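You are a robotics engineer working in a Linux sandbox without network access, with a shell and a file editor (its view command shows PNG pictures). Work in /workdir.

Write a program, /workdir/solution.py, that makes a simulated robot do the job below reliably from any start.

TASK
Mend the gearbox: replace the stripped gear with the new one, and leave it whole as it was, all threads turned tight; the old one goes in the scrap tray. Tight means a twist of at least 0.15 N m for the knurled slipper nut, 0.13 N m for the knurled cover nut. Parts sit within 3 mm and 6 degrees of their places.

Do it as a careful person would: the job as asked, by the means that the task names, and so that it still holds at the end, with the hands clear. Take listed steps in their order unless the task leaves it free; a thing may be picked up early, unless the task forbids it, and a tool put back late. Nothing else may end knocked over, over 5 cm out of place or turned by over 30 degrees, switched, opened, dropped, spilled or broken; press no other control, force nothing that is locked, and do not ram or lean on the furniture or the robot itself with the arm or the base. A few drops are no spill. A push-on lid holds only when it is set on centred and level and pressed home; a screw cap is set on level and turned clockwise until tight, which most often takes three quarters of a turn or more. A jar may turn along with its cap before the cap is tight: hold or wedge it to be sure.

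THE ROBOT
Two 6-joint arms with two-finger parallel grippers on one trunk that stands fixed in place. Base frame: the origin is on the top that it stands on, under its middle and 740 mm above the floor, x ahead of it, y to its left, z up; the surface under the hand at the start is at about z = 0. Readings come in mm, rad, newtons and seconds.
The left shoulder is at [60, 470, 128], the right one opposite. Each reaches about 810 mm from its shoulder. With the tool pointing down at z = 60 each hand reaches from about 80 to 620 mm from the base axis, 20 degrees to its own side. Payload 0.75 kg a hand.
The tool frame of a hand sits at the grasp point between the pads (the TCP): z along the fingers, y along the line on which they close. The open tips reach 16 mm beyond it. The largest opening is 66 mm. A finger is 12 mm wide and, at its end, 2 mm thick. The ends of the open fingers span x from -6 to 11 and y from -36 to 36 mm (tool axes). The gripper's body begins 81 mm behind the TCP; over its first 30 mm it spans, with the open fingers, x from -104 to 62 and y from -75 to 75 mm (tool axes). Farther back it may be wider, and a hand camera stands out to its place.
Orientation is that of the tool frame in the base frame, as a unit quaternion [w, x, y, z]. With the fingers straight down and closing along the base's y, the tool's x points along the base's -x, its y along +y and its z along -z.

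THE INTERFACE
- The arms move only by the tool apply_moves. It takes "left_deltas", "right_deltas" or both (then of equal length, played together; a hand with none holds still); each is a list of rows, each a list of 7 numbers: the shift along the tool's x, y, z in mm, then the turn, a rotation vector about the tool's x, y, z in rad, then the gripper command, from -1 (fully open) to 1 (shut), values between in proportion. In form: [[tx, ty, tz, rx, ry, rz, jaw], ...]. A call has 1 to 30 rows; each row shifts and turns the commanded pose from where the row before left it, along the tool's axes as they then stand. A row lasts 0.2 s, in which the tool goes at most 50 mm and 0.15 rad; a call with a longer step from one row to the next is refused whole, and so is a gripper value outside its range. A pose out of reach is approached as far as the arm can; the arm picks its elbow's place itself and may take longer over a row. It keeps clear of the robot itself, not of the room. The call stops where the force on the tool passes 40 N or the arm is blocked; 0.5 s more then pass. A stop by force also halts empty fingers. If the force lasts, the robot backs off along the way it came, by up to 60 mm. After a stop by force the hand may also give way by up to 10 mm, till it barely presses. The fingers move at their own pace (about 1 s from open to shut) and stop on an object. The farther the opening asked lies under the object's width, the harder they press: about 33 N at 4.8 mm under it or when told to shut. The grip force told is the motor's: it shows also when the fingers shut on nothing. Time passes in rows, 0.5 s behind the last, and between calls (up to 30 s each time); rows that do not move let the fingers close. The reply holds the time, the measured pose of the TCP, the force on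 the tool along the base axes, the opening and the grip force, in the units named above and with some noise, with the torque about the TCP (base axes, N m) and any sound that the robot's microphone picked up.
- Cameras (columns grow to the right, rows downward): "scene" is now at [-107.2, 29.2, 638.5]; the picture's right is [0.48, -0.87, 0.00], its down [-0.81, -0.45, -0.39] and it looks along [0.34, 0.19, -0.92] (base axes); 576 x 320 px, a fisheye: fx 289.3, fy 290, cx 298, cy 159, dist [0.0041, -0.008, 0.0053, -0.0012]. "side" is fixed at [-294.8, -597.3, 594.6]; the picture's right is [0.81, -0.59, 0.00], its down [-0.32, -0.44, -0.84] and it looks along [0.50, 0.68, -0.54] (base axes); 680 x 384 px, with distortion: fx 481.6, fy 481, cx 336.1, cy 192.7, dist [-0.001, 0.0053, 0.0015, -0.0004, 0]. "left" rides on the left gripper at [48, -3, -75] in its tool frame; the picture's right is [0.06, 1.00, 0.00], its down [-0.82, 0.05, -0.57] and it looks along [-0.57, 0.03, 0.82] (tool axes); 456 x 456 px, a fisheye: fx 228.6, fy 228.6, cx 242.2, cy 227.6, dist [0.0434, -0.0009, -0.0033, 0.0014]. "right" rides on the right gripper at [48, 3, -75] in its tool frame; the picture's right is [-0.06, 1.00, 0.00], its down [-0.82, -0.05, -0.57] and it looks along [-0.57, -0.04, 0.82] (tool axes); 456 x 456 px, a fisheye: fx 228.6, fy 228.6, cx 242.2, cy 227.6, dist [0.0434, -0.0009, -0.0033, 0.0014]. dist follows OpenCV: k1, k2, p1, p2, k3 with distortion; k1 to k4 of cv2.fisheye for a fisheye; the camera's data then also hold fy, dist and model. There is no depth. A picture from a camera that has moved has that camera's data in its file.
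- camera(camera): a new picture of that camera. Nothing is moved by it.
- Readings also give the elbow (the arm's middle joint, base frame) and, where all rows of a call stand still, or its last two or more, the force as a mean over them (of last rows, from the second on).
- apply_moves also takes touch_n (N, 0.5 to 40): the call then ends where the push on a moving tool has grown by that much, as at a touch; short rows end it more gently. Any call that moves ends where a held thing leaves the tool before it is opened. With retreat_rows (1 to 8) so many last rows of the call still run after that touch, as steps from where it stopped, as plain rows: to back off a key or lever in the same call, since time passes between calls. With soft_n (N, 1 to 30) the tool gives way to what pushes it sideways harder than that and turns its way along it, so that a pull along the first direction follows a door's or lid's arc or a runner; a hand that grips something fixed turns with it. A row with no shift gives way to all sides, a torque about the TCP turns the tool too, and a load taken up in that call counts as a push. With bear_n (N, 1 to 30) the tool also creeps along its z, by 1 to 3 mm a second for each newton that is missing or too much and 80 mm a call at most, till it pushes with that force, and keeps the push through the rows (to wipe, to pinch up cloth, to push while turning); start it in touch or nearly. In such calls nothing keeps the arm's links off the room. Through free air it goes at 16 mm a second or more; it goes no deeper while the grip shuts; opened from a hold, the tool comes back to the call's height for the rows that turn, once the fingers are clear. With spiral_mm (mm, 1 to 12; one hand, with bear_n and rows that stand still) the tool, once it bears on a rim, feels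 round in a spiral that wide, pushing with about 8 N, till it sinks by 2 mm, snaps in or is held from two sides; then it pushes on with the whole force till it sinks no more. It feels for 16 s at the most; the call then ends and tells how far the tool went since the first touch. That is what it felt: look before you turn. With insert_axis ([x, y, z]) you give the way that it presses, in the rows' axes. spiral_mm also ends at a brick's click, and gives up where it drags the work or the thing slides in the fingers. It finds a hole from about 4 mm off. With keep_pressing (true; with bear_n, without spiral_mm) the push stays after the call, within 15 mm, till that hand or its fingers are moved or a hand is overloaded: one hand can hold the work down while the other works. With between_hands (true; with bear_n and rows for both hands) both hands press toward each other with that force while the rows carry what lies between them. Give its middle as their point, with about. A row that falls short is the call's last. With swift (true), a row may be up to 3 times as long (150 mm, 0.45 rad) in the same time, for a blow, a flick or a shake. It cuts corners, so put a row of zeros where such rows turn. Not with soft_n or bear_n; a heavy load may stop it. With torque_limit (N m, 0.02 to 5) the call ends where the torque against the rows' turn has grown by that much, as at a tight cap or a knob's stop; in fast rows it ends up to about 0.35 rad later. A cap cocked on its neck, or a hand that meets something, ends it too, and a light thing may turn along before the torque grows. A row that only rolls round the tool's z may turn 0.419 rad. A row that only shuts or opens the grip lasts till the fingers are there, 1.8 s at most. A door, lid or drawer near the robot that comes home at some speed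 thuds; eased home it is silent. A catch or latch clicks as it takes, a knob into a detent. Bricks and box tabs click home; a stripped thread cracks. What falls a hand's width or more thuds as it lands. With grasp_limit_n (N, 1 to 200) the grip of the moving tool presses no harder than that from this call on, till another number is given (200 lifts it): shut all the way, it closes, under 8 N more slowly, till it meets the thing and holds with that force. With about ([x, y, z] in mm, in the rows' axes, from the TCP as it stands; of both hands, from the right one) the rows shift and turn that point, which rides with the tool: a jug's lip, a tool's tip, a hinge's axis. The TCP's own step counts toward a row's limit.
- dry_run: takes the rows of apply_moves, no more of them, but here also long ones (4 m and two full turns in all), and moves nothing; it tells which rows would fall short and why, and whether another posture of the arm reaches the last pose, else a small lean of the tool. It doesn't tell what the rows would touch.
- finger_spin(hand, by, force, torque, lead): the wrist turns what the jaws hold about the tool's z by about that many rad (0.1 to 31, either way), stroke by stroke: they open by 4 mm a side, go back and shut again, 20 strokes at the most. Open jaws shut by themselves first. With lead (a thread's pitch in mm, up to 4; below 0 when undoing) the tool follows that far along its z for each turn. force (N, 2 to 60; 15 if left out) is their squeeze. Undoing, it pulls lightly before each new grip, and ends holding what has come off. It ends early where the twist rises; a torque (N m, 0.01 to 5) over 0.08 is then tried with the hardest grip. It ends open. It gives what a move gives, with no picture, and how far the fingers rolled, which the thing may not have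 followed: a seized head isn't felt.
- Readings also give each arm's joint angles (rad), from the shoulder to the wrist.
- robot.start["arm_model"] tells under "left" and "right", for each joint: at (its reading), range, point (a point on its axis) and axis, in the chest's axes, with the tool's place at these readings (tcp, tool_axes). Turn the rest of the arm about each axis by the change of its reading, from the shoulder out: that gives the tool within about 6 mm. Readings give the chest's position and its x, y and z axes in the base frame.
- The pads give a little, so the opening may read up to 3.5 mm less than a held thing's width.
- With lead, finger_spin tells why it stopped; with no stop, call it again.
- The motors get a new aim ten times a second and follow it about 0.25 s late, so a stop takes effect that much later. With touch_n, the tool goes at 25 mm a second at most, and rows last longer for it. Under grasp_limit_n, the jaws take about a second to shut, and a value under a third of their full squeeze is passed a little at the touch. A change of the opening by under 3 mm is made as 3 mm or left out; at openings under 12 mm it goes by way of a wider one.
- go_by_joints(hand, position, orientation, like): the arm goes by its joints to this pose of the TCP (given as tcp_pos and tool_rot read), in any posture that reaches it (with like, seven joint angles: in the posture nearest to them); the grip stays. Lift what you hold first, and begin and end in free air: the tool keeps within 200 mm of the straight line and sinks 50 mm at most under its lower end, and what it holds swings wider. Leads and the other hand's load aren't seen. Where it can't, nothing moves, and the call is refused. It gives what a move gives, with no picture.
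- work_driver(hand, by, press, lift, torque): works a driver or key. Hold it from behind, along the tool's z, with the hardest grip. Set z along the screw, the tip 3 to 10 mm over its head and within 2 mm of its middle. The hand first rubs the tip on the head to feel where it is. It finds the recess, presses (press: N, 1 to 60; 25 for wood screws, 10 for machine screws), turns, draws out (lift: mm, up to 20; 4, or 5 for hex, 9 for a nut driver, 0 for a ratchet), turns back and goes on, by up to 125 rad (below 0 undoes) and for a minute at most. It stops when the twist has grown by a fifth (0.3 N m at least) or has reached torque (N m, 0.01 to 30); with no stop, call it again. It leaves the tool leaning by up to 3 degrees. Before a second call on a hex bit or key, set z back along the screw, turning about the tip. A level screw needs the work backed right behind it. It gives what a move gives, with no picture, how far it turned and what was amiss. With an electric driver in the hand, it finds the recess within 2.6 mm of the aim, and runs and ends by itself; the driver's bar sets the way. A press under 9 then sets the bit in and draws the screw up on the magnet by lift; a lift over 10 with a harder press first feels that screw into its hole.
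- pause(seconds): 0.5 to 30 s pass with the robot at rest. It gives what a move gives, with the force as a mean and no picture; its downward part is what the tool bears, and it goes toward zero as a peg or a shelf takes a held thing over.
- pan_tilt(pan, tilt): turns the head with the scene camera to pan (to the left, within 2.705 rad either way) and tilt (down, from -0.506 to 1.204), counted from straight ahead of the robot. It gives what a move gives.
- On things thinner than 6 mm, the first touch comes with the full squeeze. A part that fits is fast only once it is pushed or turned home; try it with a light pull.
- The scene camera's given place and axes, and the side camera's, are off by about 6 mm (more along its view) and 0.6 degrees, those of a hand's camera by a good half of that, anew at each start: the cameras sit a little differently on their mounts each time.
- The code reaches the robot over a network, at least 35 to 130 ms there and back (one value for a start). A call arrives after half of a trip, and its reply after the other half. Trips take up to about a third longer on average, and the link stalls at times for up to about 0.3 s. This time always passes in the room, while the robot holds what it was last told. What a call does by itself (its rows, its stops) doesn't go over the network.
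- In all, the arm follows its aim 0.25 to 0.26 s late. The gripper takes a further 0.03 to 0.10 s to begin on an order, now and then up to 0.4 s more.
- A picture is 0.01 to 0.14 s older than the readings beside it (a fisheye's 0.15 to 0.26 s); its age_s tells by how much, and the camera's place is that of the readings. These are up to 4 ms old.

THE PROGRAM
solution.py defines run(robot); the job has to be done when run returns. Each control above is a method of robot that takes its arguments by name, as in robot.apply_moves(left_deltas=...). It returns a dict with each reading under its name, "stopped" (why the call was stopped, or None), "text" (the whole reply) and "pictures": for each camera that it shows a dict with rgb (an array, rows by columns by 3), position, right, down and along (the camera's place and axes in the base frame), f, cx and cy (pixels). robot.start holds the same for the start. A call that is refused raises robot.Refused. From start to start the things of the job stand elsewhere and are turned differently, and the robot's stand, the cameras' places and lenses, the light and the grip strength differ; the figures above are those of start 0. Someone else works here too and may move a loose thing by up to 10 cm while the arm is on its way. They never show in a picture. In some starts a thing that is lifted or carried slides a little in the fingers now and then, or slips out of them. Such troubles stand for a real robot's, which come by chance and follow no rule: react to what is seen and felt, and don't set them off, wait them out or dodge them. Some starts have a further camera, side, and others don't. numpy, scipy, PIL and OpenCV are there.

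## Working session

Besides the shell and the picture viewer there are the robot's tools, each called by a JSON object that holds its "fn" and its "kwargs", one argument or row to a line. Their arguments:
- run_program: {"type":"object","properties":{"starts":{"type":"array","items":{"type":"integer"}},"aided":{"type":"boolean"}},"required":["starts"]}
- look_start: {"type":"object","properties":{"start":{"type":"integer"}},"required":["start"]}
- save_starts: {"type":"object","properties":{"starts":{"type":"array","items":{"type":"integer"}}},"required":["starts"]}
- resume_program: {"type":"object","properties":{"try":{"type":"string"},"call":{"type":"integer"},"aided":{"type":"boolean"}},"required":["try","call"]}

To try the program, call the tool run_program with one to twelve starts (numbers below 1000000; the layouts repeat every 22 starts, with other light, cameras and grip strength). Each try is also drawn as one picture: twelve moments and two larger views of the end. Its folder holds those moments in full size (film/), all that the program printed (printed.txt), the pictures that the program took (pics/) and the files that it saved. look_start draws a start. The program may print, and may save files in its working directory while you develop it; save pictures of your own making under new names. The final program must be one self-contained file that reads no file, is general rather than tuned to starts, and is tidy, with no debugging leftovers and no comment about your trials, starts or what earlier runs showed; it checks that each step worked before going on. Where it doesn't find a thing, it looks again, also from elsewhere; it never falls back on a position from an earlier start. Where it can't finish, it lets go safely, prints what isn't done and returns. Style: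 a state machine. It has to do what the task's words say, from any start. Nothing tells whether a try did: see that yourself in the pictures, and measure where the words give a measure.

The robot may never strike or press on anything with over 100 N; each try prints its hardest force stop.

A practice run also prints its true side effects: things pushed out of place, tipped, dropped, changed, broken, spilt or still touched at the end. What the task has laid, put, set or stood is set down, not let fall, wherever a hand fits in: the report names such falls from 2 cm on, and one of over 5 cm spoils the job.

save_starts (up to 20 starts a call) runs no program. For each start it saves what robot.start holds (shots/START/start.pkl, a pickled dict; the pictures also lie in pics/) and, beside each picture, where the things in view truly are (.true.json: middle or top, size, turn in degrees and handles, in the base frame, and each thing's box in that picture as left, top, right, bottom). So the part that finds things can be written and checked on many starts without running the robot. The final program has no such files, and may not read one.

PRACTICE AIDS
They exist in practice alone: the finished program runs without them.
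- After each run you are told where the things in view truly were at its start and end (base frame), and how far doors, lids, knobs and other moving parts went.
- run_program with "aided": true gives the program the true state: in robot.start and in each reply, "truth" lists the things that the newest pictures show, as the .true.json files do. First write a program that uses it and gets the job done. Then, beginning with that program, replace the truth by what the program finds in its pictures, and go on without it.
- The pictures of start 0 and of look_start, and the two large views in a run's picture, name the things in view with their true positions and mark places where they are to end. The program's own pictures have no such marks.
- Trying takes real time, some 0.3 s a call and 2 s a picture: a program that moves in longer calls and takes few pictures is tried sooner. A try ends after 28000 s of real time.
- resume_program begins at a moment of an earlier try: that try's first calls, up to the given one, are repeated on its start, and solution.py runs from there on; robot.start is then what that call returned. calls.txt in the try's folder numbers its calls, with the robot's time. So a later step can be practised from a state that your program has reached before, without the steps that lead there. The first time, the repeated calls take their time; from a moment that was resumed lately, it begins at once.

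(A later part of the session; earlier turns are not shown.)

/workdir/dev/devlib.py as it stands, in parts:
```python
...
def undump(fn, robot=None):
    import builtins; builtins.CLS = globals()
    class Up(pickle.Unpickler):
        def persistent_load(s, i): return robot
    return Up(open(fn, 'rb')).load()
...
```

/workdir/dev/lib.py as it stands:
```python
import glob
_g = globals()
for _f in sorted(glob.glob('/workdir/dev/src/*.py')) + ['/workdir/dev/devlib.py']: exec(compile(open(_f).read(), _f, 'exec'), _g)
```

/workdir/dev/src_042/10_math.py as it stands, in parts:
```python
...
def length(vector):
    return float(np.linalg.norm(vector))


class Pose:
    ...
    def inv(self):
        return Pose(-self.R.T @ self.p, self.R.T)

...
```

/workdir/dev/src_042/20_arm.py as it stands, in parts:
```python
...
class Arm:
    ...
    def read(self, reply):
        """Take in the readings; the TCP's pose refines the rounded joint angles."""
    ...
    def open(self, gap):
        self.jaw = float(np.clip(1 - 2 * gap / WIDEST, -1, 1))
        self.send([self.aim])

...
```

{"fn": "run_program", "kwargs": {
  "starts": [155,158,164,166,168,174],
  "aided": true
}}

```text
start 155: the program ran to its end; ended at 1315 s after 694 calls; force stops 0; side effects: none; picture: runs/042_start155/film.png
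truly, at the start (base frame, mm): gearbox case middle [201.0, 67.0, 65.0], turned -101.0 degrees; new gear middle [121.0, 309.0, 12.0], turned -76.0 degrees; clutch cover middle [197.0, 45.0, 102.0], turned -101.0 degrees; knurled cover nut middle [190.0, 9.0, 105.0], turned -101.0 degrees; scrap tray top [180.0, -191.0, 4.0], turned -65.0 degrees; leaflet middle [396.0, 21.0, 133.0], turned -95.0 degrees; scrap tray middle [180.0, -191.0, 14.0], turned -65.0 degrees; ribbed board middle [133.0, 262.0, 7.0], turned -76.0 degrees; sensor plug middle [285.0, 535.0, 6.0], turned 90.0 degrees
truly, at the end (base frame, mm): gearbox case middle [201.0, 67.0, 65.0], turned -101.0 degrees; new gear middle [200.0, 64.0, 80.0], turned -111.0 degrees; clutch cover middle [196.0, 45.0, 102.0], turned -102.0 degrees; knurled cover nut middle [190.0, 9.0, 105.0], turned 180.0 degrees; stripped gear middle [179.0, -189.0, 10.0], turned -9.0 degrees; scrap tray top [178.0, -187.0, 4.0], turned -65.0 degrees; sensor plug middle [285.0, 535.0, 6.0], turned 90.0 degrees; sensor plug middle [285.0, 577.0, 6.0], turned 90.0 degrees; sensor lead middle [388.0, 556.0, 3.0]; ribbed board middle [133.0, 263.0, 7.0], turned -75.0 degrees; scrap tray middle [178.0, -187.0, 14.0], turned -65.0 degrees; blue phase plug middle [282.0, 621.0, 6.0], turned 90.0 degrees; blue phase plug middle [282.0, 663.0, 6.0], turned 90.0 degrees; blue phase lead middle [388.0, 642.0, 3.0]; leaflet middle [396.0, 21.0, 133.0], turned -95.0 degrees
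The gear is replaced, both nuts are tight and the old gear lies in the scrap tray.
END 694 calls 1315 s, cpu 30 ['sli 0.27', 'cov 0.26']

start 158: the program ran to its end; ended at 1553 s after 842 calls; force stops 0; side effects: none; picture: runs/042_start158/film.png
truly, at the start (base frame, mm): gearbox case middle [183.0, -38.0, 65.0], turned -114.0 degrees; new gear middle [176.0, 324.0, 12.0], turned -95.0 degrees; clutch cover middle [174.0, -58.0, 102.0], turned -114.0 degrees; knurled cover nut middle [159.0, -92.0, 105.0], turned -114.0 degrees; scrap tray top [193.0, -251.0, 4.0], turned -79.0 degrees; leaflet middle [422.0, 79.0, 133.0], turned -87.0 degrees; scrap tray middle [193.0, -251.0, 14.0], turned -79.0 degrees; ribbed board middle [172.0, 276.0, 7.0], turned -95.0 degrees
truly, at the end (base frame, mm): gearbox case middle [183.0, -38.0, 65.0], turned -114.0 degrees; new gear middle [182.0, -40.0, 80.0], turned -143.0 degrees; friction disc middle [182.0, -41.0, 88.0], turned -55.0 degrees; pressure plate middle [182.0, -41.0, 95.0], turned 138.0 degrees; slipper spring middle [182.0, -41.0, 107.0], turned -112.0 degrees; spring collar middle [182.0, -40.0, 117.0], turned -103.0 degrees; clutch cover middle [175.0, -58.0, 102.0], turned -115.0 degrees; knurled slipper nut middle [182.0, -41.0, 126.0], turned 166.0 degrees; knurled cover nut middle [159.0, -92.0, 105.0], turned -101.0 degrees; stripped gear middle [190.0, -251.0, 10.0], turned 88.0 degrees; scrap tray top [191.0, -246.0, 4.0], turned -79.0 degrees; sensor plug middle [285.0, 535.0, 6.0], turned 90.0 degrees; ribbed board middle [171.0, 277.0, 7.0], turned -95.0 degrees; scrap tray middle [191.0, -246.0, 14.0], turned -79.0 degrees; sensor plug middle [285.0, 577.0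, 6.0], turned 90.0 degrees; sensor lead middle [388.0, 556.0, 3.0]
The gear is replaced, both nuts are tight and the old gear lies in the scrap tray.
END 842 calls 1553 s, cpu 33 ['sli 0.26', 'cov 0.26']

start 164: the program ran to its end; ended at 1320 s after 707 calls; force stops 0; side effects: none; picture: runs/042_start164/film.png
truly, at the start (base frame, mm): gearbox case middle [192.0, -12.0, 65.0], turned -61.0 degrees; new gear middle [171.0, 240.0, 12.0], turned -85.0 degrees; clutch cover middle [203.0, -31.0, 102.0], turned -61.0 degrees; knurled cover nut middle [221.0, -64.0, 105.0], turned -61.0 degrees; scrap tray top [216.0, -298.0, 4.0], turned -111.0 degrees; leaflet middle [431.0, -66.0, 133.0], turned -94.0 degrees; scrap tray middle [216.0, -298.0, 14.0], turned -111.0 degrees; ribbed board middle [175.0, 192.0, 7.0], turned -85.0 degrees
truly, at the end (base frame, mm): gearbox case middle [192.0, -12.0, 65.0], turned -61.0 degrees; new gear middle [193.0, -15.0, 80.0], turned -83.0 degrees; pressure plate middle [194.0, -15.0, 95.0], turned -64.0 degrees; spring collar middle [194.0, -15.0, 117.0], turned -65.0 degrees; clutch cover middle [202.0, -33.0, 102.0], turned -60.0 degrees; knurled cover nut middle [221.0, -64.0, 105.0], turned -62.0 degrees; stripped gear middle [213.0, -297.0, 10.0], turned -26.0 degrees; scrap tray top [216.0, -294.0, 4.0], turned -111.0 degrees; sensor plug middle [284.0, 435.0, 6.0], turned 90.0 degrees; sensor plug middle [284.0, 477.0, 6.0], turned 90.0 degrees; scrap tray middle [216.0, -294.0, 14.0], turned -111.0 degrees; sensor lead middle [388.0, 456.0, 3.0]; blue phase plug middle [282.0, 521.0, 6.0], turned 90.0 degrees; blue phase plug middle [282.0, 563.0, 6.0], turned 90.0 degrees;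 blue phase lead middle [388.0, 543.0, 3.0]; ribbed board middle [175.0, 192.0, 7.0], turned -85.0 degrees
The gear is replaced, both nuts are tight and the old gear lies in the scrap tray.
END 707 calls 1320 s, cpu 33 ['sli 0.27', 'cov 0.24']

start 166: the program ran to its end; ended at 1472 s after 736 calls; force stops 0; side effects: none; picture: runs/042_start166/film.png
truly, at the start (base frame, mm): gearbox case middle [194.0, -41.0, 65.0], turned -98.0 degrees; new gear middle [122.0, 297.0, 12.0], turned -90.0 degrees; clutch cover middle [190.0, -63.0, 102.0], turned -98.0 degrees; knurled cover nut middle [185.0, -100.0, 105.0], turned -98.0 degrees; scrap tray top [157.0, -236.0, 4.0], turned -83.0 degrees; leaflet middle [380.0, -19.0, 133.0], turned -91.0 degrees; ribbed board middle [122.0, 249.0, 7.0], turned -90.0 degrees; scrap tray middle [157.0, -236.0, 14.0], turned -83.0 degrees
truly, at the end (base frame, mm): gearbox case middle [194.0, -41.0, 65.0], turned -98.0 degrees; new gear middle [193.0, -44.0, 80.0], turned -161.0 degrees; friction disc middle [193.0, -44.0, 88.0], turned -101.0 degrees; pressure plate middle [193.0, -44.0, 95.0], turned -104.0 degrees; slipper spring middle [193.0, -44.0, 107.0], turned -126.0 degrees; clutch cover middle [191.0, -63.0, 102.0], turned -98.0 degrees; knurled cover nut middle [185.0, -100.0, 105.0], turned 178.0 degrees; stripped gear middle [156.0, -235.0, 10.0], turned -36.0 degrees; scrap tray top [156.0, -231.0, 4.0], turned -83.0 degrees; sensor plug middle [235.0, 485.0, 6.0], turned 90.0 degrees; sensor lead middle [338.0, 506.0, 3.0]; sensor plug middle [235.0, 527.0, 6.0], turned 90.0 degrees; blue phase plug middle [232.0, 571.0, 6.0], turned 90.0 degrees; scrap tray middle [156.0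, -231.0, 14.0], turned -83.0 degrees; blue phase lead middle [338.0, 592.0, 3.0]; ribbed board middle [120.0, 247.0, 7.0], turned -90.0 degrees
put on (cover): it sticks on the shaft
The gear is replaced, both nuts are tight and the old gear lies in the scrap tray.
END 736 calls 1472 s, cpu 33 ['sli 0.27', 'cov 0.25']

start 168: the program ran to its end; ended at 1355 s after 696 calls; force stops 0; side effects: none; picture: runs/042_start168/film.png
truly, at the start (base frame, mm): gearbox case middle [183.0, 59.0, 65.0], turned -56.0 degrees; new gear middle [144.0, 320.0, 12.0], turned -82.0 degrees; clutch cover middle [195.0, 40.0, 102.0], turned -56.0 degrees; knurled cover nut middle [216.0, 10.0, 105.0], turned -56.0 degrees; scrap tray top [201.0, -241.0, 4.0], turned -85.0 degrees; leaflet middle [418.0, 80.0, 133.0], turned -83.0 degrees; scrap tray middle [201.0, -241.0, 14.0], turned -85.0 degrees; ribbed board middle [151.0, 273.0, 7.0], turned -82.0 degrees
truly, at the end (base frame, mm): gearbox case middle [183.0, 59.0, 65.0], turned -55.0 degrees; new gear middle [184.0, 56.0, 80.0], turned -76.0 degrees; clutch cover middle [195.0, 39.0, 102.0], turned -55.0 degrees; knurled cover nut middle [216.0, 10.0, 105.0], turned -158.0 degrees; stripped gear middle [201.0, -239.0, 10.0], turned -15.0 degrees; scrap tray top [200.0, -236.0, 4.0], turned -86.0 degrees; sensor plug middle [285.0, 535.0, 6.0], turned 90.0 degrees; scrap tray middle [200.0, -236.0, 14.0], turned -86.0 degrees; ribbed board middle [151.0, 272.0, 7.0], turned -82.0 degrees; sensor plug middle [285.0, 577.0, 6.0], turned 90.0 degrees; sensor lead middle [388.0, 556.0, 3.0]; blue phase plug middle [282.0, 621.0, 6.0], turned 90.0 degrees; leaflet middle [418.0, 80.0,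 133.0], turned -83.0 degrees; blue phase plug middle [282.0, 663.0, 6.0], turned 90.0 degrees; blue phase lead middle [388.0, 642.0, 3.0]
The gear is replaced, both nuts are tight and the old gear lies in the scrap tray.
END 696 calls 1355 s, cpu 49 ['sli 0.26', 'cov 0.23']

start 174: the program ran to its end; ended at 1608 s after 877 calls; force stops 0; side effects: none; picture: runs/042_start174/film.png
truly, at the start (base frame, mm): gearbox case middle [161.0, 21.0, 65.0], turned -53.0 degrees; new gear middle [130.0, 305.0, 12.0], turned -83.0 degrees; clutch cover middle [174.0, 4.0, 102.0], turned -53.0 degrees; knurled cover nut middle [197.0, -26.0, 105.0], turned -53.0 degrees; scrap tray top [135.0, -202.0, 4.0], turned -73.0 degrees; leaflet middle [432.0, 57.0, 133.0], turned -73.0 degrees; scrap tray middle [135.0, -202.0, 14.0], turned -73.0 degrees; ribbed board middle [136.0, 257.0, 7.0], turned -83.0 degrees
truly, at the end (base frame, mm): gearbox case middle [161.0, 21.0, 65.0], turned -53.0 degrees; new gear middle [163.0, 19.0, 80.0], turned -24.0 degrees; clutch cover middle [174.0, 3.0, 102.0], turned -53.0 degrees; knurled cover nut middle [197.0, -26.0, 105.0], turned -167.0 degrees; stripped gear middle [133.0, -199.0, 10.0], turned -2.0 degrees; scrap tray top [134.0, -196.0, 4.0], turned -73.0 degrees; sensor plug middle [284.0, 535.0, 6.0], turned 90.0 degrees; sensor plug middle [284.0, 577.0, 6.0], turned 90.0 degrees; sensor lead middle [388.0, 556.0, 3.0]; ribbed board middle [136.0, 258.0, 7.0], turned -83.0 degrees; blue phase plug middle [282.0, 621.0, 6.0], turned 90.0 degrees; scrap tray middle [134.0, -196.0, 14.0], turned -73.0 degrees; blue phase plug middle [282.0, 663.0, 6.0], turned 90.0 degrees; blue phase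 lead middle [388.0, 643.0, 3.0]; leaflet middle [432.0, 57.0, 133.0], turned -73.0 degrees
The gear is replaced, both nuts are tight and the old gear lies in the scrap tray.
END 877 calls 1608 s, cpu 32 ['sli 0.28', 'cov 0.26']
```

```bash
cd /workdir/dev; for s in 155 158 164 166 168 174; do echo "== $s"; awk '/^ *[0-9]+ == put_on (cover nut|slipper nut)/{p=1} /== screw_on/{p=0} p' /workdir/runs/042_start$s/log.txt | grep -E "press|==|turn" | cut -c1-110 | awk '{printf "%s | ", ($2=="press") ? $3">"$5" f"$7 : $0} END{print ""}' | cut -c1-700; done
```

```text
== 155
 487 == put_on slipper nut t=917 | 7.0>4.4 f130.1 | 4.9>0.0 f130.1 | 7.0>6.3 f128.1 | 2.9>0.0 f128.1 |  505     turn -5.40 rise 6.18 twist -0.00 gap 21.3 grip 31.8 [0.9, -1.8, 6.6]  |  612 == put_on cover nut t=1152 | 7.0>2.1 f110.0 | 7.0>0.1 f109.9 | 7.0>5.7 f105.9 | 3.9>-0.0 f105.9 |  628     turn -5.40 rise 5.14 twist -0.03 gap 18.9 grip 32.0 [-1.7, 3.6, 0.8]  | 
== 158
 572 == put_on slipper nut t=1060 | 7.0>2.0 f130.9 | 5.6>0.0 f130.9 | 7.0>5.5 f128.7 | 3.4>-0.1 f128.7 |  586     turn -5.40 rise 6.18 twist 0.01 gap 21.4 grip 33.2 [-0.4, -3.3, -0.4]  |  694 == put_on cover nut t=1297 | 7.0>2.7 f108.5 | 6.5>0.1 f108.4 | 7.0>5.6 f106.6 | 4.6>1.6 f105.0 | 3.0>0.0 f105.0 |  709     turn -2.20 rise 5.65 twist -0.00 gap 18.6 grip 32.8 [-2.1, -7.1, 2.3]  | 
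== 164
 466 == put_on slipper nut t=895 | 7.0>4.2 f130.1 | 4.9>0.1 f130.1 | 7.0>6.6 f127.7 | 2.5>-0.1 f127.8 |  479     turn -5.40 rise 6.18 twist 0.02 gap 21.6 grip 19.8 [-0.7, -4.7, -0.4]  |  591 == put_on cover nut t=1125 | 7.0>3.9 f108.7 | 6.7>0.3 f108.4 | 7.0>4.2 f107.7 | 5.7>3.0 f104.8 | 2.8>0.0 f104.8 |  610     turn -5.40 rise 5.14 twist 0.00 gap 19.0 grip 20.0 [0.9, -0.9, 0.7]  | 
== 166
 469 == put_on slipper nut t=937 | 7.0>4.1 f129.6 | 4.4>-0.4 f130.0 | 7.0>4.4 f130.0 | 4.8>0.5 f129.6 | 7.0>6.2 f127.5 | 2.3>-0.0 f127.5 |  491     turn -5.39 rise 6.18 twist 0.03 gap 21.8 grip 32.6 [-3.8, -11.1, -2.3]  |  646 == put_on cover nut t=1290 | 7.0>3.3 f108.8 | 6.8>0.1 f108.7 | 7.0>6.5 f106.2 | 4.2>1.3 f104.9 | 2.9>-0.1 f105.0 |  666     turn -5.40 rise 5.14 twist 0.03 gap 18.7 grip 33.2 [-1.9, -6.0, 0.3]  | 
== 168
 468 == put_on slipper nut t=935 | 7.0>3.4 f130.0 | 4.7>0.1 f129.9 | 7.0>6.0 f127.7 | 2.4>-0.1 f127.8 |  482     turn -5.40 rise 6.18 twist 0.02 gap 21.5 grip 24.7 [0.4, -0.7, -2.7]  |  580 == put_on cover nut t=1150 | 7.0>2.6 f108.7 | 6.7>0.0 f108.7 | 7.0>7.3 f105.0 | 3.0>-0.1 f105.1 |  593     turn -5.40 rise 5.14 twist 0.04 gap 18.5 grip 24.5 [-2.0, 8.2, -3.3]  | 
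== 174
 558 == put_on slipper nut t=1028 | 7.0>3.1 f130.0 | 4.7>0.0 f130.0 | 7.0>5.4 f129.6 | 4.4>2.1 f127.5 | 2.2>-0.0 f127.5 |  575     turn -1.99 rise 6.85 twist 0.03 gap 21.3 grip 33.1 [-3.5, 11.1, -2.7]  |  782 == put_on cover nut t=1423 | 7.0>3.0 f109.1 | 7.0>0.7 f108.4 | 7.0>6.0 f107.0 | 5.0>1.3 f105.8 | 3.8>1.4 f104.4 | 2.4>-0.0 f104.5 |  800     turn -5.39 rise 5.14 twist 0.05 gap 18.5 grip 33.0 [-1.4, 5.3, -0.7]  | 
```

```bash
cd /workdir/dev; grep -n -A32 "== put_on cover t" /workdir/runs/042_start166/log.txt | cut -c1-170 | head -90; timeout 100 python nm.py 042 2>&1 | cut -c1-250 | head -30
```

```text
341: 567 == put_on cover t=1138
342- 570     held 63/67 [-0.6 -0.5 0.1] [-0.7 -0.3 50.8] tilt 0.8 gap 32.2 foot 145.2  T[189, -65] y-98 t1 z[145.0, 218.0]
343- 570     box 63/63 [0.0 0.6 -0.0] z-0.0 T[194, -41] y-98 t
344- 572     held 62/67 [0.1 -0.1 -0.1] [-0.6 -0.4 50.7] tilt 0.5 gap 32.2 foot 110.3  T[192, -64] y-98 t1 z[110.0, 183.0]
345- 572     box 58/64 [0.1 0.5 0.0] z-0.0 T[194, -41] y-98 t
346- 579     press 7.0 -> 6.5 foot 98.2 off [-0.4 -1.1] [-1.2, -3.6, -3.6]
347- 580     press 7.0 -> 5.0 foot 93.2 off [0.1 -3.1] [-0.6, -3.1, -2.7]
348- 588     press 7.0 -> 5.1 foot 80.3 off [0.9 1.0] [-1.6, -5.1, -3.0]
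349- 589     press 7.0 -> 2.4 foot 77.9 off [1.1 0.3] [0.8, 3.4, 5.6]
350- 590     press 7.0 -> 1.5 foot 76.4 off [1.2 -0.4] [-0.1, -1.6, 1.9]
351- 591     press 7.0 -> 0.6 foot 75.8 off [1.3 -0.4] [-2.8, -8.3, 1.1]
352- 592   TROUBLE it sticks on the shaft
353- 592 == recover cover t=1185
354- 594 == set_down cover t=1190
355- 597     held 63/67 [0.1 1.0 -0.5] [-0.5 0.7 50.2] tilt 1.0 gap 32.5 foot 26.5 ASKEW T[301, -309] y-8 t2 z[25.0, 101.0]
356- 599     press 5.0 -> 5.0 foot 6.8 off [85.4 -262.0] [1.3, 0.8, 0.6]
357- 600     press 5.0 -> 5.7 foot 1.0 off [82.5 -261.8] [5.0, 3.0, -0.7]
358- 601     press 5.0 -> 0.9 foot 0.1 off [81.8 -261.9] [-0.3, -0.5, 7.7]
359- 604       tint [148. 152. 152.] 0.014
360- 604     loose 74/82 [0.6 1.3 0.3] [272.8 -305.5 0.0] T[295, -307] y-8 t0 z[0.0, 72.0]
361- 604 == pick_up cover t=1214
362- 607       tint [179. 179. 180.] 0.009
363- 607     loose 77/87 [0.1 0.2 -0.3] [272.8 -305.3 0.0] T[295, -307] y-8 t0 z[0.0, 72.0]
364- 609       tint [165.5 168.5 169. ] 0.013
365- 609     loose 71/78 [0.1 -0.3 0.2] [272.9 -305.6 0.0] T[295, -307] y-8 t0 z[0.0, 72.0]
366- 612     grasp felt 0.0 miss [-0.6 -1.0 -0.7 -0.4 0.3 -0.2] gap 32.2 33.1
367- 614     held 62/66 [-0.1 -0.6 -0.1] [0.4 0.1 51.1] tilt 1.2 gap 32.2 foot 20.6  T[292, -308] y-8 t0 z[20.0, 93.0]
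368- 614     grip right [-90.0 0.0 0.0] onward False
369: 614 == put_on cover t=1228
370- 617     held 60/67 [-0.9 -0.2 0.1] [-0.5 -0.1 51.2] tilt 1.2 gap 32.2 foot 143.9  T[192, -62] y-97 t1 z[143.0, 217.0]
371- 617     box 49/53 [-0.1 0.1 0.0] z0.0 T[194, -41] y-98 t
372- 619     held 63/67 [0.1 -0.5 -0.1] [-0.4 -0.6 51.1] tilt 0.8 gap 32.2 foot 108.2  T[190, -65] y-98 t1 z[108.0, 182.0]
373- 619     box 65/71 [0.0 -0.1 -0.1] z-0.0 T[194, -41] y-98 t
374- 622     press 7.0 -> 6.4 foot 96.7 off [-0.4 -0.0] [0.1, 1.5, 0.4]
375- 623     press 7.0 -> 5.9 foot 90.8 off [-0.8 -1.4] [-0.8, -5.5, -0.6]
376- 627     press 7.0 -> 4.5 foot 79.6 off [-0.0 -1.2] [2.0, 9.4, 1.5]
377- 628     press 7.0 -> 2.6 foot 77.1 off [-0.5 -1.7] [-0.3, -0.7, -1.3]
378- 629     press 7.0 -> 4.8 foot 72.3 off [-0.8 -1.9] [-0.2, 1.7, -1.6]
379- 631     press 7.0 -> 3.6 foot 67.3 off [-0.8 -2.0] [0.4, 0.4, -1.2]
380- 632     press 4.3 -> 0.1 foot 67.2 off [-0.7 -2.1] [1.0, 6.7, 2.2]
381- 635     box 77/81 [-0.0 -0.4 0.3] z0.0 T[194, -41] y-98 t
382- 635       tint [191. 192. 193.] 0.01
383- 635     rise 67/78 67/78 66/78 38/94 0.4 T[191, -63] y-98 t0 z[66.0, 138.0]
384- 635 == pick_up cover nut t=1272
385- 638       tint [ 39.   85.  172.5] 0.0
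386- 638     loose 46/46 [-0.2 0.2 0.0] [235.9 -195.7 0.0] T[239, -194] y164 t0 z[0.0, 13.0]
387- 640       tint [ 6.5 23.5 63. ] 0.022
388- 640     loose 46/46 [0.2 -0.3 0.0] [236.1 -196.0 0.0] T[239, -194] y164 t0 z[0.0, 13.0]
389- 644     grasp felt 0.0 miss [0.7 0.7 0.5 0.2 -0.0 0.3] gap 18.7 33.0
390- 646     held 31/37 [0.7 -0.6 -0.0] [-2.7 -0.0 3.5] tilt 0.7 gap 18.7 foot 17.8  T[238, -196] y164 t0 z[18.0, 31.0]
391- 646     grip right [324.0 0.0 5.4] onward False
392- 646 == put_on cover nut t=1290
393- 648     held 37/37 [0.1 -0.1 -0.0] [-2.6 -0.1 3.5] tilt 0.4 gap 18.7 foot 145.0  T[186, -102] y-163 t0 z[145.0, 159.0]
394- 648     box 131/133 [-0.2 -1.5 -0.1] z-0.1 T[194, -41] y-98 t
395- 650     held 37/37 [-0.0 0.1 0.0] [-2.6 0.1 3.5] tilt 0.7 gap 18.7 foot 116.6  T[185, -101] y-163 t0 z[117.0, 130.0]
396- 650     box 112/116 [0.1 -0.1 -0.2] z0.1 T[194, -41] y-98 t
397- 657     press 7.0 -> 3.3 foot 108.8 off [3.3 -4.4] [-2.8, -7.9, -1.8]
398- 658     press 6.8 -> 0.1 foot 108.7 off [3.3 -4.4] [-0.8, -2.9, 5.9]
399- 663     press 7.0 -> 6.5 foot 106.2 off [0.0 0.3] [-1.1, -3.5, -3.4]
400- 664     press 4.2 -> 1.3 foot 104.9 off [0.3 0.5] [-3.5, -8.4, -0.8]
401- 665     press 2.9 -> -0.1 foot 105.0 off [0.4 0.7] [-0.9, -3.5, 2.7]
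new gear [(2, 6)] [(2, '168'), (2, '174')]
friction disc [(2, 6)] [(2, '168'), (2, '174')]
pressure plate [(2, 6)] [(2, '168'), (2, '174')]
spring [(2, 6)] [(2, '168'), (2, '174')]
collar [(1, 1), (2, 5)] [(2, '168'), (2, '174')]
slipper nut [(2, 5), (3, 1)] [(2, '174'), (3, '166')]
cover [(2, 4), (3, 3)] [(3, '164'), (3, '166')]
cover nut [(2, 6)] [(2, '168'), (2, '174')]
cover nut 155:5.2/5,6.0/6,6.0/6 158:5.5/5,5.8/6,6.0/6 164:5.2/5,6.0/6,6.0/6 166:5.2/5,6.0/6,6.0/6 168:5.2/5,6.0/6,6.0/6 174:6.0/6,6.0/6,6.0/6
slipper nut 155:6.4/6,7.2/7,7.2/7 158:6.4/6,7.2/7,7.2/7 164:6.4/6,7.2/7,7.2/7 166:6.4/6,7.2/7,7.2/7 168:6.4/6,7.2/7,7.2/7 174:7.2/7,7.2/7,7.2/7
('pick_up', 'new gear') 7 xy 2.3@166:329 z 3.8@158:375
('pick_up', 'pressure plate') 8 xy 3.3@155:406 z -2.0@155:406
('pick_up', 'collar') 7 xy 5.1@158:540 z 1.2@158:519
('pick_up', 'slipper nut') 6 xy 2.8@166:467 z -1.7@155:485
```

```bash
cd /workdir/dev; cat inject.py; echo ------; cat x3.py | head -50; echo -----; head -30 fv.py; cat /tmp/e1.py | head -12
```

```text
# ---- development: emulated slips
import random
DROP = dict(p=1.0, left=99, states=('set_down',))
def _travel(s, target):
    part, arm = s.held_part(), s.arm
    if not hasattr(H, 'rng'): H.rng = random.Random(str(H.robot.start['left_tcp_pos']))
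    if part is None or s.ck[0] not in DROP['states'] or DROP['left'] <= 0 or getattr(part, 'drops', 0) >= DROP.get('each', 1) or H.rng.random() > DROP['p']: return _travel0(s, target)
    follow = arm.follow
    def cut(path, free=True, **o):
        k = H.rng.randrange(max(1, len(path) - 1)); H.slip = (k, 1 - 2 * (arm.gap + 8) / WIDEST); at = arm.pose_at(path[min(k, len(path) - 1)]) * part.held
        del arm.follow; follow(path[:k + 2]); H.slip = None; part.drops = getattr(part, 'drops', 0) + 1; DROP['left'] -= 1
        over = [n for n, m in (('box', (CASE[1:] + FITTINGS, s.bench.places['gearbox'])), *((n, (SLABS[n], s.bench.places[n])) for n in SLABS), *((p.name, (p.model, p.pose)) for p in s.parts if p.where == 'loose')) if min(clearance(np.array([[*at.p[:2], z]]), [m]) for z in (2, 30, 62)) < part.radius + 12]
        arm.open(part.opening); L('  DROP', part.name, f'row {k}/{len(path)} at', r1(at.p), over, tru(part.name)); H.dropped = (at, over)
        raise Trouble('the held thing left the tool')
    arm.follow = cut
    try: _travel0(s, target)
    finally: arm.__dict__.pop('follow', None)
_travel0 = Job.travel; Job.travel = _travel; H.slip = None
_ga = Proxy.__getattr__
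def _getattr(s, name):
    call = _ga(s, name)
    def new(**k):
        if name == 'apply_moves' and H.slip:
            for key in k:
                if key.endswith('deltas'): k[key] = [r[:6] + [float(np.clip(H.slip[1], -1, 1))] if i >= H.slip[0] else r for i, r in enumerate(k[key])]
        return call(**k)
    return new
Proxy.__getattr__ = _getattr
------

H.data = []; _find0 = Job.find
def _find(s):
    part, bench = s.part, s.bench
    if not hasattr(H, 'dropped'): return _find0(s)
    last = part.pose.p; arm = s.arm; shots = []
    def views(point, yaws, z):
        for yaw in yaws:
            arm.open(WIDEST); back = rot(UP * (arm.bearing(point) + yaw))[:, 0] * 45
            with suppress(Trouble):
                s.travel(bench.viewpoint(arm, point - back, z, yaw)); sh = arm.look()
                shots.append(dict(n=sh.n, side=sh.side, gap=sh.gap, mount=sh.mount, camera=sh.camera, z=z))
    views(last, (0, 1.6, -1.6), 160)
    t = H.robot.truth.get(TN.get(part.name, part.name)); c = np.array(t['centre'])
    if length((c - bench.places['gearbox'].p)[:2]) > 130: views(c, (0, 1.4), 70)
    t = H.robot.truth.get(TN.get(part.name, part.name)); at, over = H.dropped
    H.data.append(dict(part=part.name, last=last, at=at, over=over, shots=shots, truth=t, all=dict(H.robot.truth), places=dict(bench.places), loose={p.name: p.pose for p in s.parts if p.where == 'loose'}, mounted=[p.name for p in s.parts if p.where == 'mounted'])); dump(H.data, 'drops.pkl')
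    L('  LANDED', part.name, t['centre'], 'tilt', t.get('tilt'), t.get('foot_top_z'), 'dist', round(length((c - at.p)[:2])))
    del H.dropped
    if part is s.old_gear: raise SystemExit
    if length((c - bench.mount(part).p)[:2]) < 5 and t.get('tilt') < 10:
        part.where, part.askew = 'mounted', False; part.rise = part.free_rise if part.thread else 0
    else: part.where, part.askew, part.pose = 'loose', False, Pose.upright(*c[:2], 0, t['yaw'] * DEG)
    return 'decide'
Job.find = _find; _state('find')
Job.give_up = lambda s: None

def _pu(s): raise SystemExit
Job.pick_up = _pu
-----
"""load(run) -> fits with shots"""
exec(open('/workdir/dev/lib.py').read())
import json, sys
Prism.rough = 0.0
from PIL import Image
_shots = {}
_pics = {}
def pics(run):
    if run not in _pics:
        c = pickle.load(open(f'/workdir/runs/{run}/calls.pkl', 'rb')); n0 = int(open(f'/workdir/runs/{run}/log.txt').read().split()[0])
        fs = sorted(glob.glob(f'/workdir/runs/{run}/pics/*.png'), key=lambda b: int(os.path.basename(b).split('_')[0]))
        ns = [n0 + i + 1 for i, (n, k, r) in enumerate(c) if n == 'camera']; _pics[run] = dict(zip(ns[::-1], fs[::-1]))
    return _pics[run]
def shot_of(run, f):
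    key = (run, f['n'])
    if key not in _shots:
        base = pics(run)[f['n']]
        j = json.load(open(base[:-4] + '.json')); j['rgb'] = np.array(Image.open(base).convert('RGB'))
        s = Shot(j); s.camera = f['camera']; s.mask_hand(f['mount'], f['gap']); s.n = f['n']
        if len(_shots) > 60: _shots.clear()
        _shots[key] = s
    return _shots[key]
def load(run): return undump(f'/workdir/runs/{run}/fits.pkl')
def crop(shot, fit, size=None, out=330, label=''):
    e = fit.edges; lo, hi = e.pixels.min(0) - 14, e.pixels.max(0) + 14; c = (lo + hi) / 2; r = size or (hi - lo).max() / 2
    sc = out / (2 * r); M = np.array([[sc, 0, (r - c[0]) * sc], [0, sc, (r - c[1]) * sc]])
    im = cv2.warpAffine(shot.rgb, M, (out, out), flags=cv2.INTER_CUBIC)
    px = shot.project(fit.pose(e.points)); ok = fit.backed
    for u, g in zip(px, ok): cv2.circle(im, tuple(((u - c + r) * sc * 16).astype(int)), 20, (0, 255, 0) if g else (255, 0, 255), -1, cv2.LINE_AA, 4)
    cv2.putText(im, f'{label} {fit.good}/{fit.count}', (3, 12), 0, .42, (255, 255, 0), 1, cv2.LINE_AA)
import re
def sub(fn, a, b, n=1):
    s = open('/workdir/dev/src/' + fn).read(); assert s.count(a) >= 1, (fn, a); assert n == 0 or s.count(a) == n, (fn, a, s.count(a))
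    open('/workdir/dev/src/' + fn, 'w').write(s.replace(a, b))
```

```bash
cd /workdir/dev; export OMP_NUM_THREADS=1; cat > /tmp/l.py <<'E'
exec(open('/workdir/dev/fv.py').read().split("if __name__")[0])
for d in sorted(glob.glob('/workdir/runs/038_*')):
    for i, D in enumerate(undump(d + '/drops.pkl')):
        t = D['truth']; c = np.array(t['centre'])
        if t['tilt'] > 5 or t['foot_top_z'][0] > 14 or length((c - D['last'])[:2]) > 110: print(os.path.basename(d)[9:], i, D['part'], 'tilt', t['tilt'], t['foot_top_z'], 'd', round(length((c - D['last'])[:2])), 'box', np.round(D['places']['gearbox'].inv()(c))[:2], len(D['shots']))
print(sum(len(undump(d + '/drops.pkl')) for d in glob.glob('/workdir/runs/038_*')))
E
timeout 100 python /tmp/l.py | head -50
```

```text
48 0 cover nut tilt 90 [-4.0, 24.0] d 40 box [ 73. 152.] 5
48 1 cover tilt 114 [-35.0, 83.0] d 95 box [ 74. 145.] 5
48 3 collar tilt 180 [0.0, 7.0] d 23 box [-36.  89.] 3
48 7 stripped gear tilt 33 [-6.0, 46.0] d 30 box [110.  40.] 3
49 0 cover nut tilt 0 [99.0, 112.0] d 13 box [ 3. 31.] 3
49 1 cover tilt 0 [-740.0, -668.0] d 1019 box [ 350. -878.] 3
49 4 spring tilt 90 [-3.0, 17.0] d 175 box [-153.  155.] 5
49 5 pressure plate tilt 180 [0.0, 11.0] d 41 box [-138.  -20.] 5
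49 6 friction disc tilt 180 [11.0, 15.0] d 38 box [-155.  -25.] 5
49 7 stripped gear tilt 123 [-11.0, 60.0] d 75 box [87. 88.] 3
54 1 cover tilt 114 [-35.0, 83.0] d 37 box [121. -65.] 5
54 2 slipper nut tilt 180 [0.0, 11.0] d 26 box [153.   9.] 5
54 6 friction disc tilt 0 [0.0, 4.0] d 161 box [ -18. -140.] 5
54 7 stripped gear tilt 169 [-4.0, 22.0] d 92 box [157. -21.] 5
56 2 slipper nut tilt 90 [0.0, 24.0] d 106 box [63. 67.] 3
56 4 spring tilt 0 [19.0, 32.0] d 11 box [66. 38.] 3
56 5 pressure plate tilt 180 [0.0, 11.0] d 159 box [223. 391.] 5
56 6 friction disc tilt 27 [-1.0, 23.0] d 34 box [44. 57.] 3
56 7 stripped gear tilt 153 [-9.0, 38.0] d 20 box [ 90. -18.] 3
58 1 cover tilt 44 [46.0, 182.0] d 75 box [14. 41.] 3
65 1 cover tilt 37 [56.0, 188.0] d 48 box [ 36. -11.] 3
67 0 cover nut tilt 0 [138.0, 151.0] d 13 box [-6.  2.] 3
67 2 slipper nut tilt 0 [33.0, 44.0] d 23 box [-159.  -11.] 5
67 3 collar tilt 180 [0.0, 7.0] d 76 box [-116.   -0.] 3
67 7 stripped gear tilt 180 [0.0, 12.0] d 36 box [128.  -3.] 3
69 2 slipper nut tilt 180 [12.0, 23.0] d 33 box [51. 25.] 3
69 3 collar tilt 90 [-3.0, 23.0] d 73 box [-1. 60.] 3
69 4 spring tilt 90 [10.0, 28.0] d 72 box [69.  4.] 3
76 2 slipper nut tilt 180 [0.0, 11.0] d 24 box [ 66. -81.] 3
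76 4 spring tilt 180 [12.0, 25.0] d 76 box [  0. -42.] 3
76 5 pressure plate tilt 180 [-740.0, -729.0] d 545 box [ -28. -544.] 3
76 7 stripped gear tilt 0 [28.0, 40.0] d 57 box [187. -78.] 5
78 1 cover tilt 114 [-35.0, 83.0] d 16 box [162.  90.] 5
78 3 collar tilt 180 [0.0, 7.0] d 24 box [242. 138.] 5
78 4 spring tilt 90 [-2.0, 17.0] d 74 box [125.  47.] 5
78 5 pressure plate tilt 180 [12.0, 23.0] d 101 box [82.  8.] 3
78 6 friction disc tilt 19 [-3.0, 20.0] d 47 box [258. 105.] 5
87 5 pressure plate tilt 23 [-3.0, 28.0] d 125 box [-72.  77.] 3
89 0 cover nut tilt 0 [138.0, 151.0] d 17 box [ 1. -2.] 3
89 3 collar tilt 90 [-2.0, 23.0] d 61 box [-168.   77.] 5
89 5 pressure plate tilt 143 [-10.0, 31.0] d 85 box [ 20. -63.] 3
89 7 stripped gear tilt 0 [28.0, 40.0] d 34 box [186.   9.] 5
84
```

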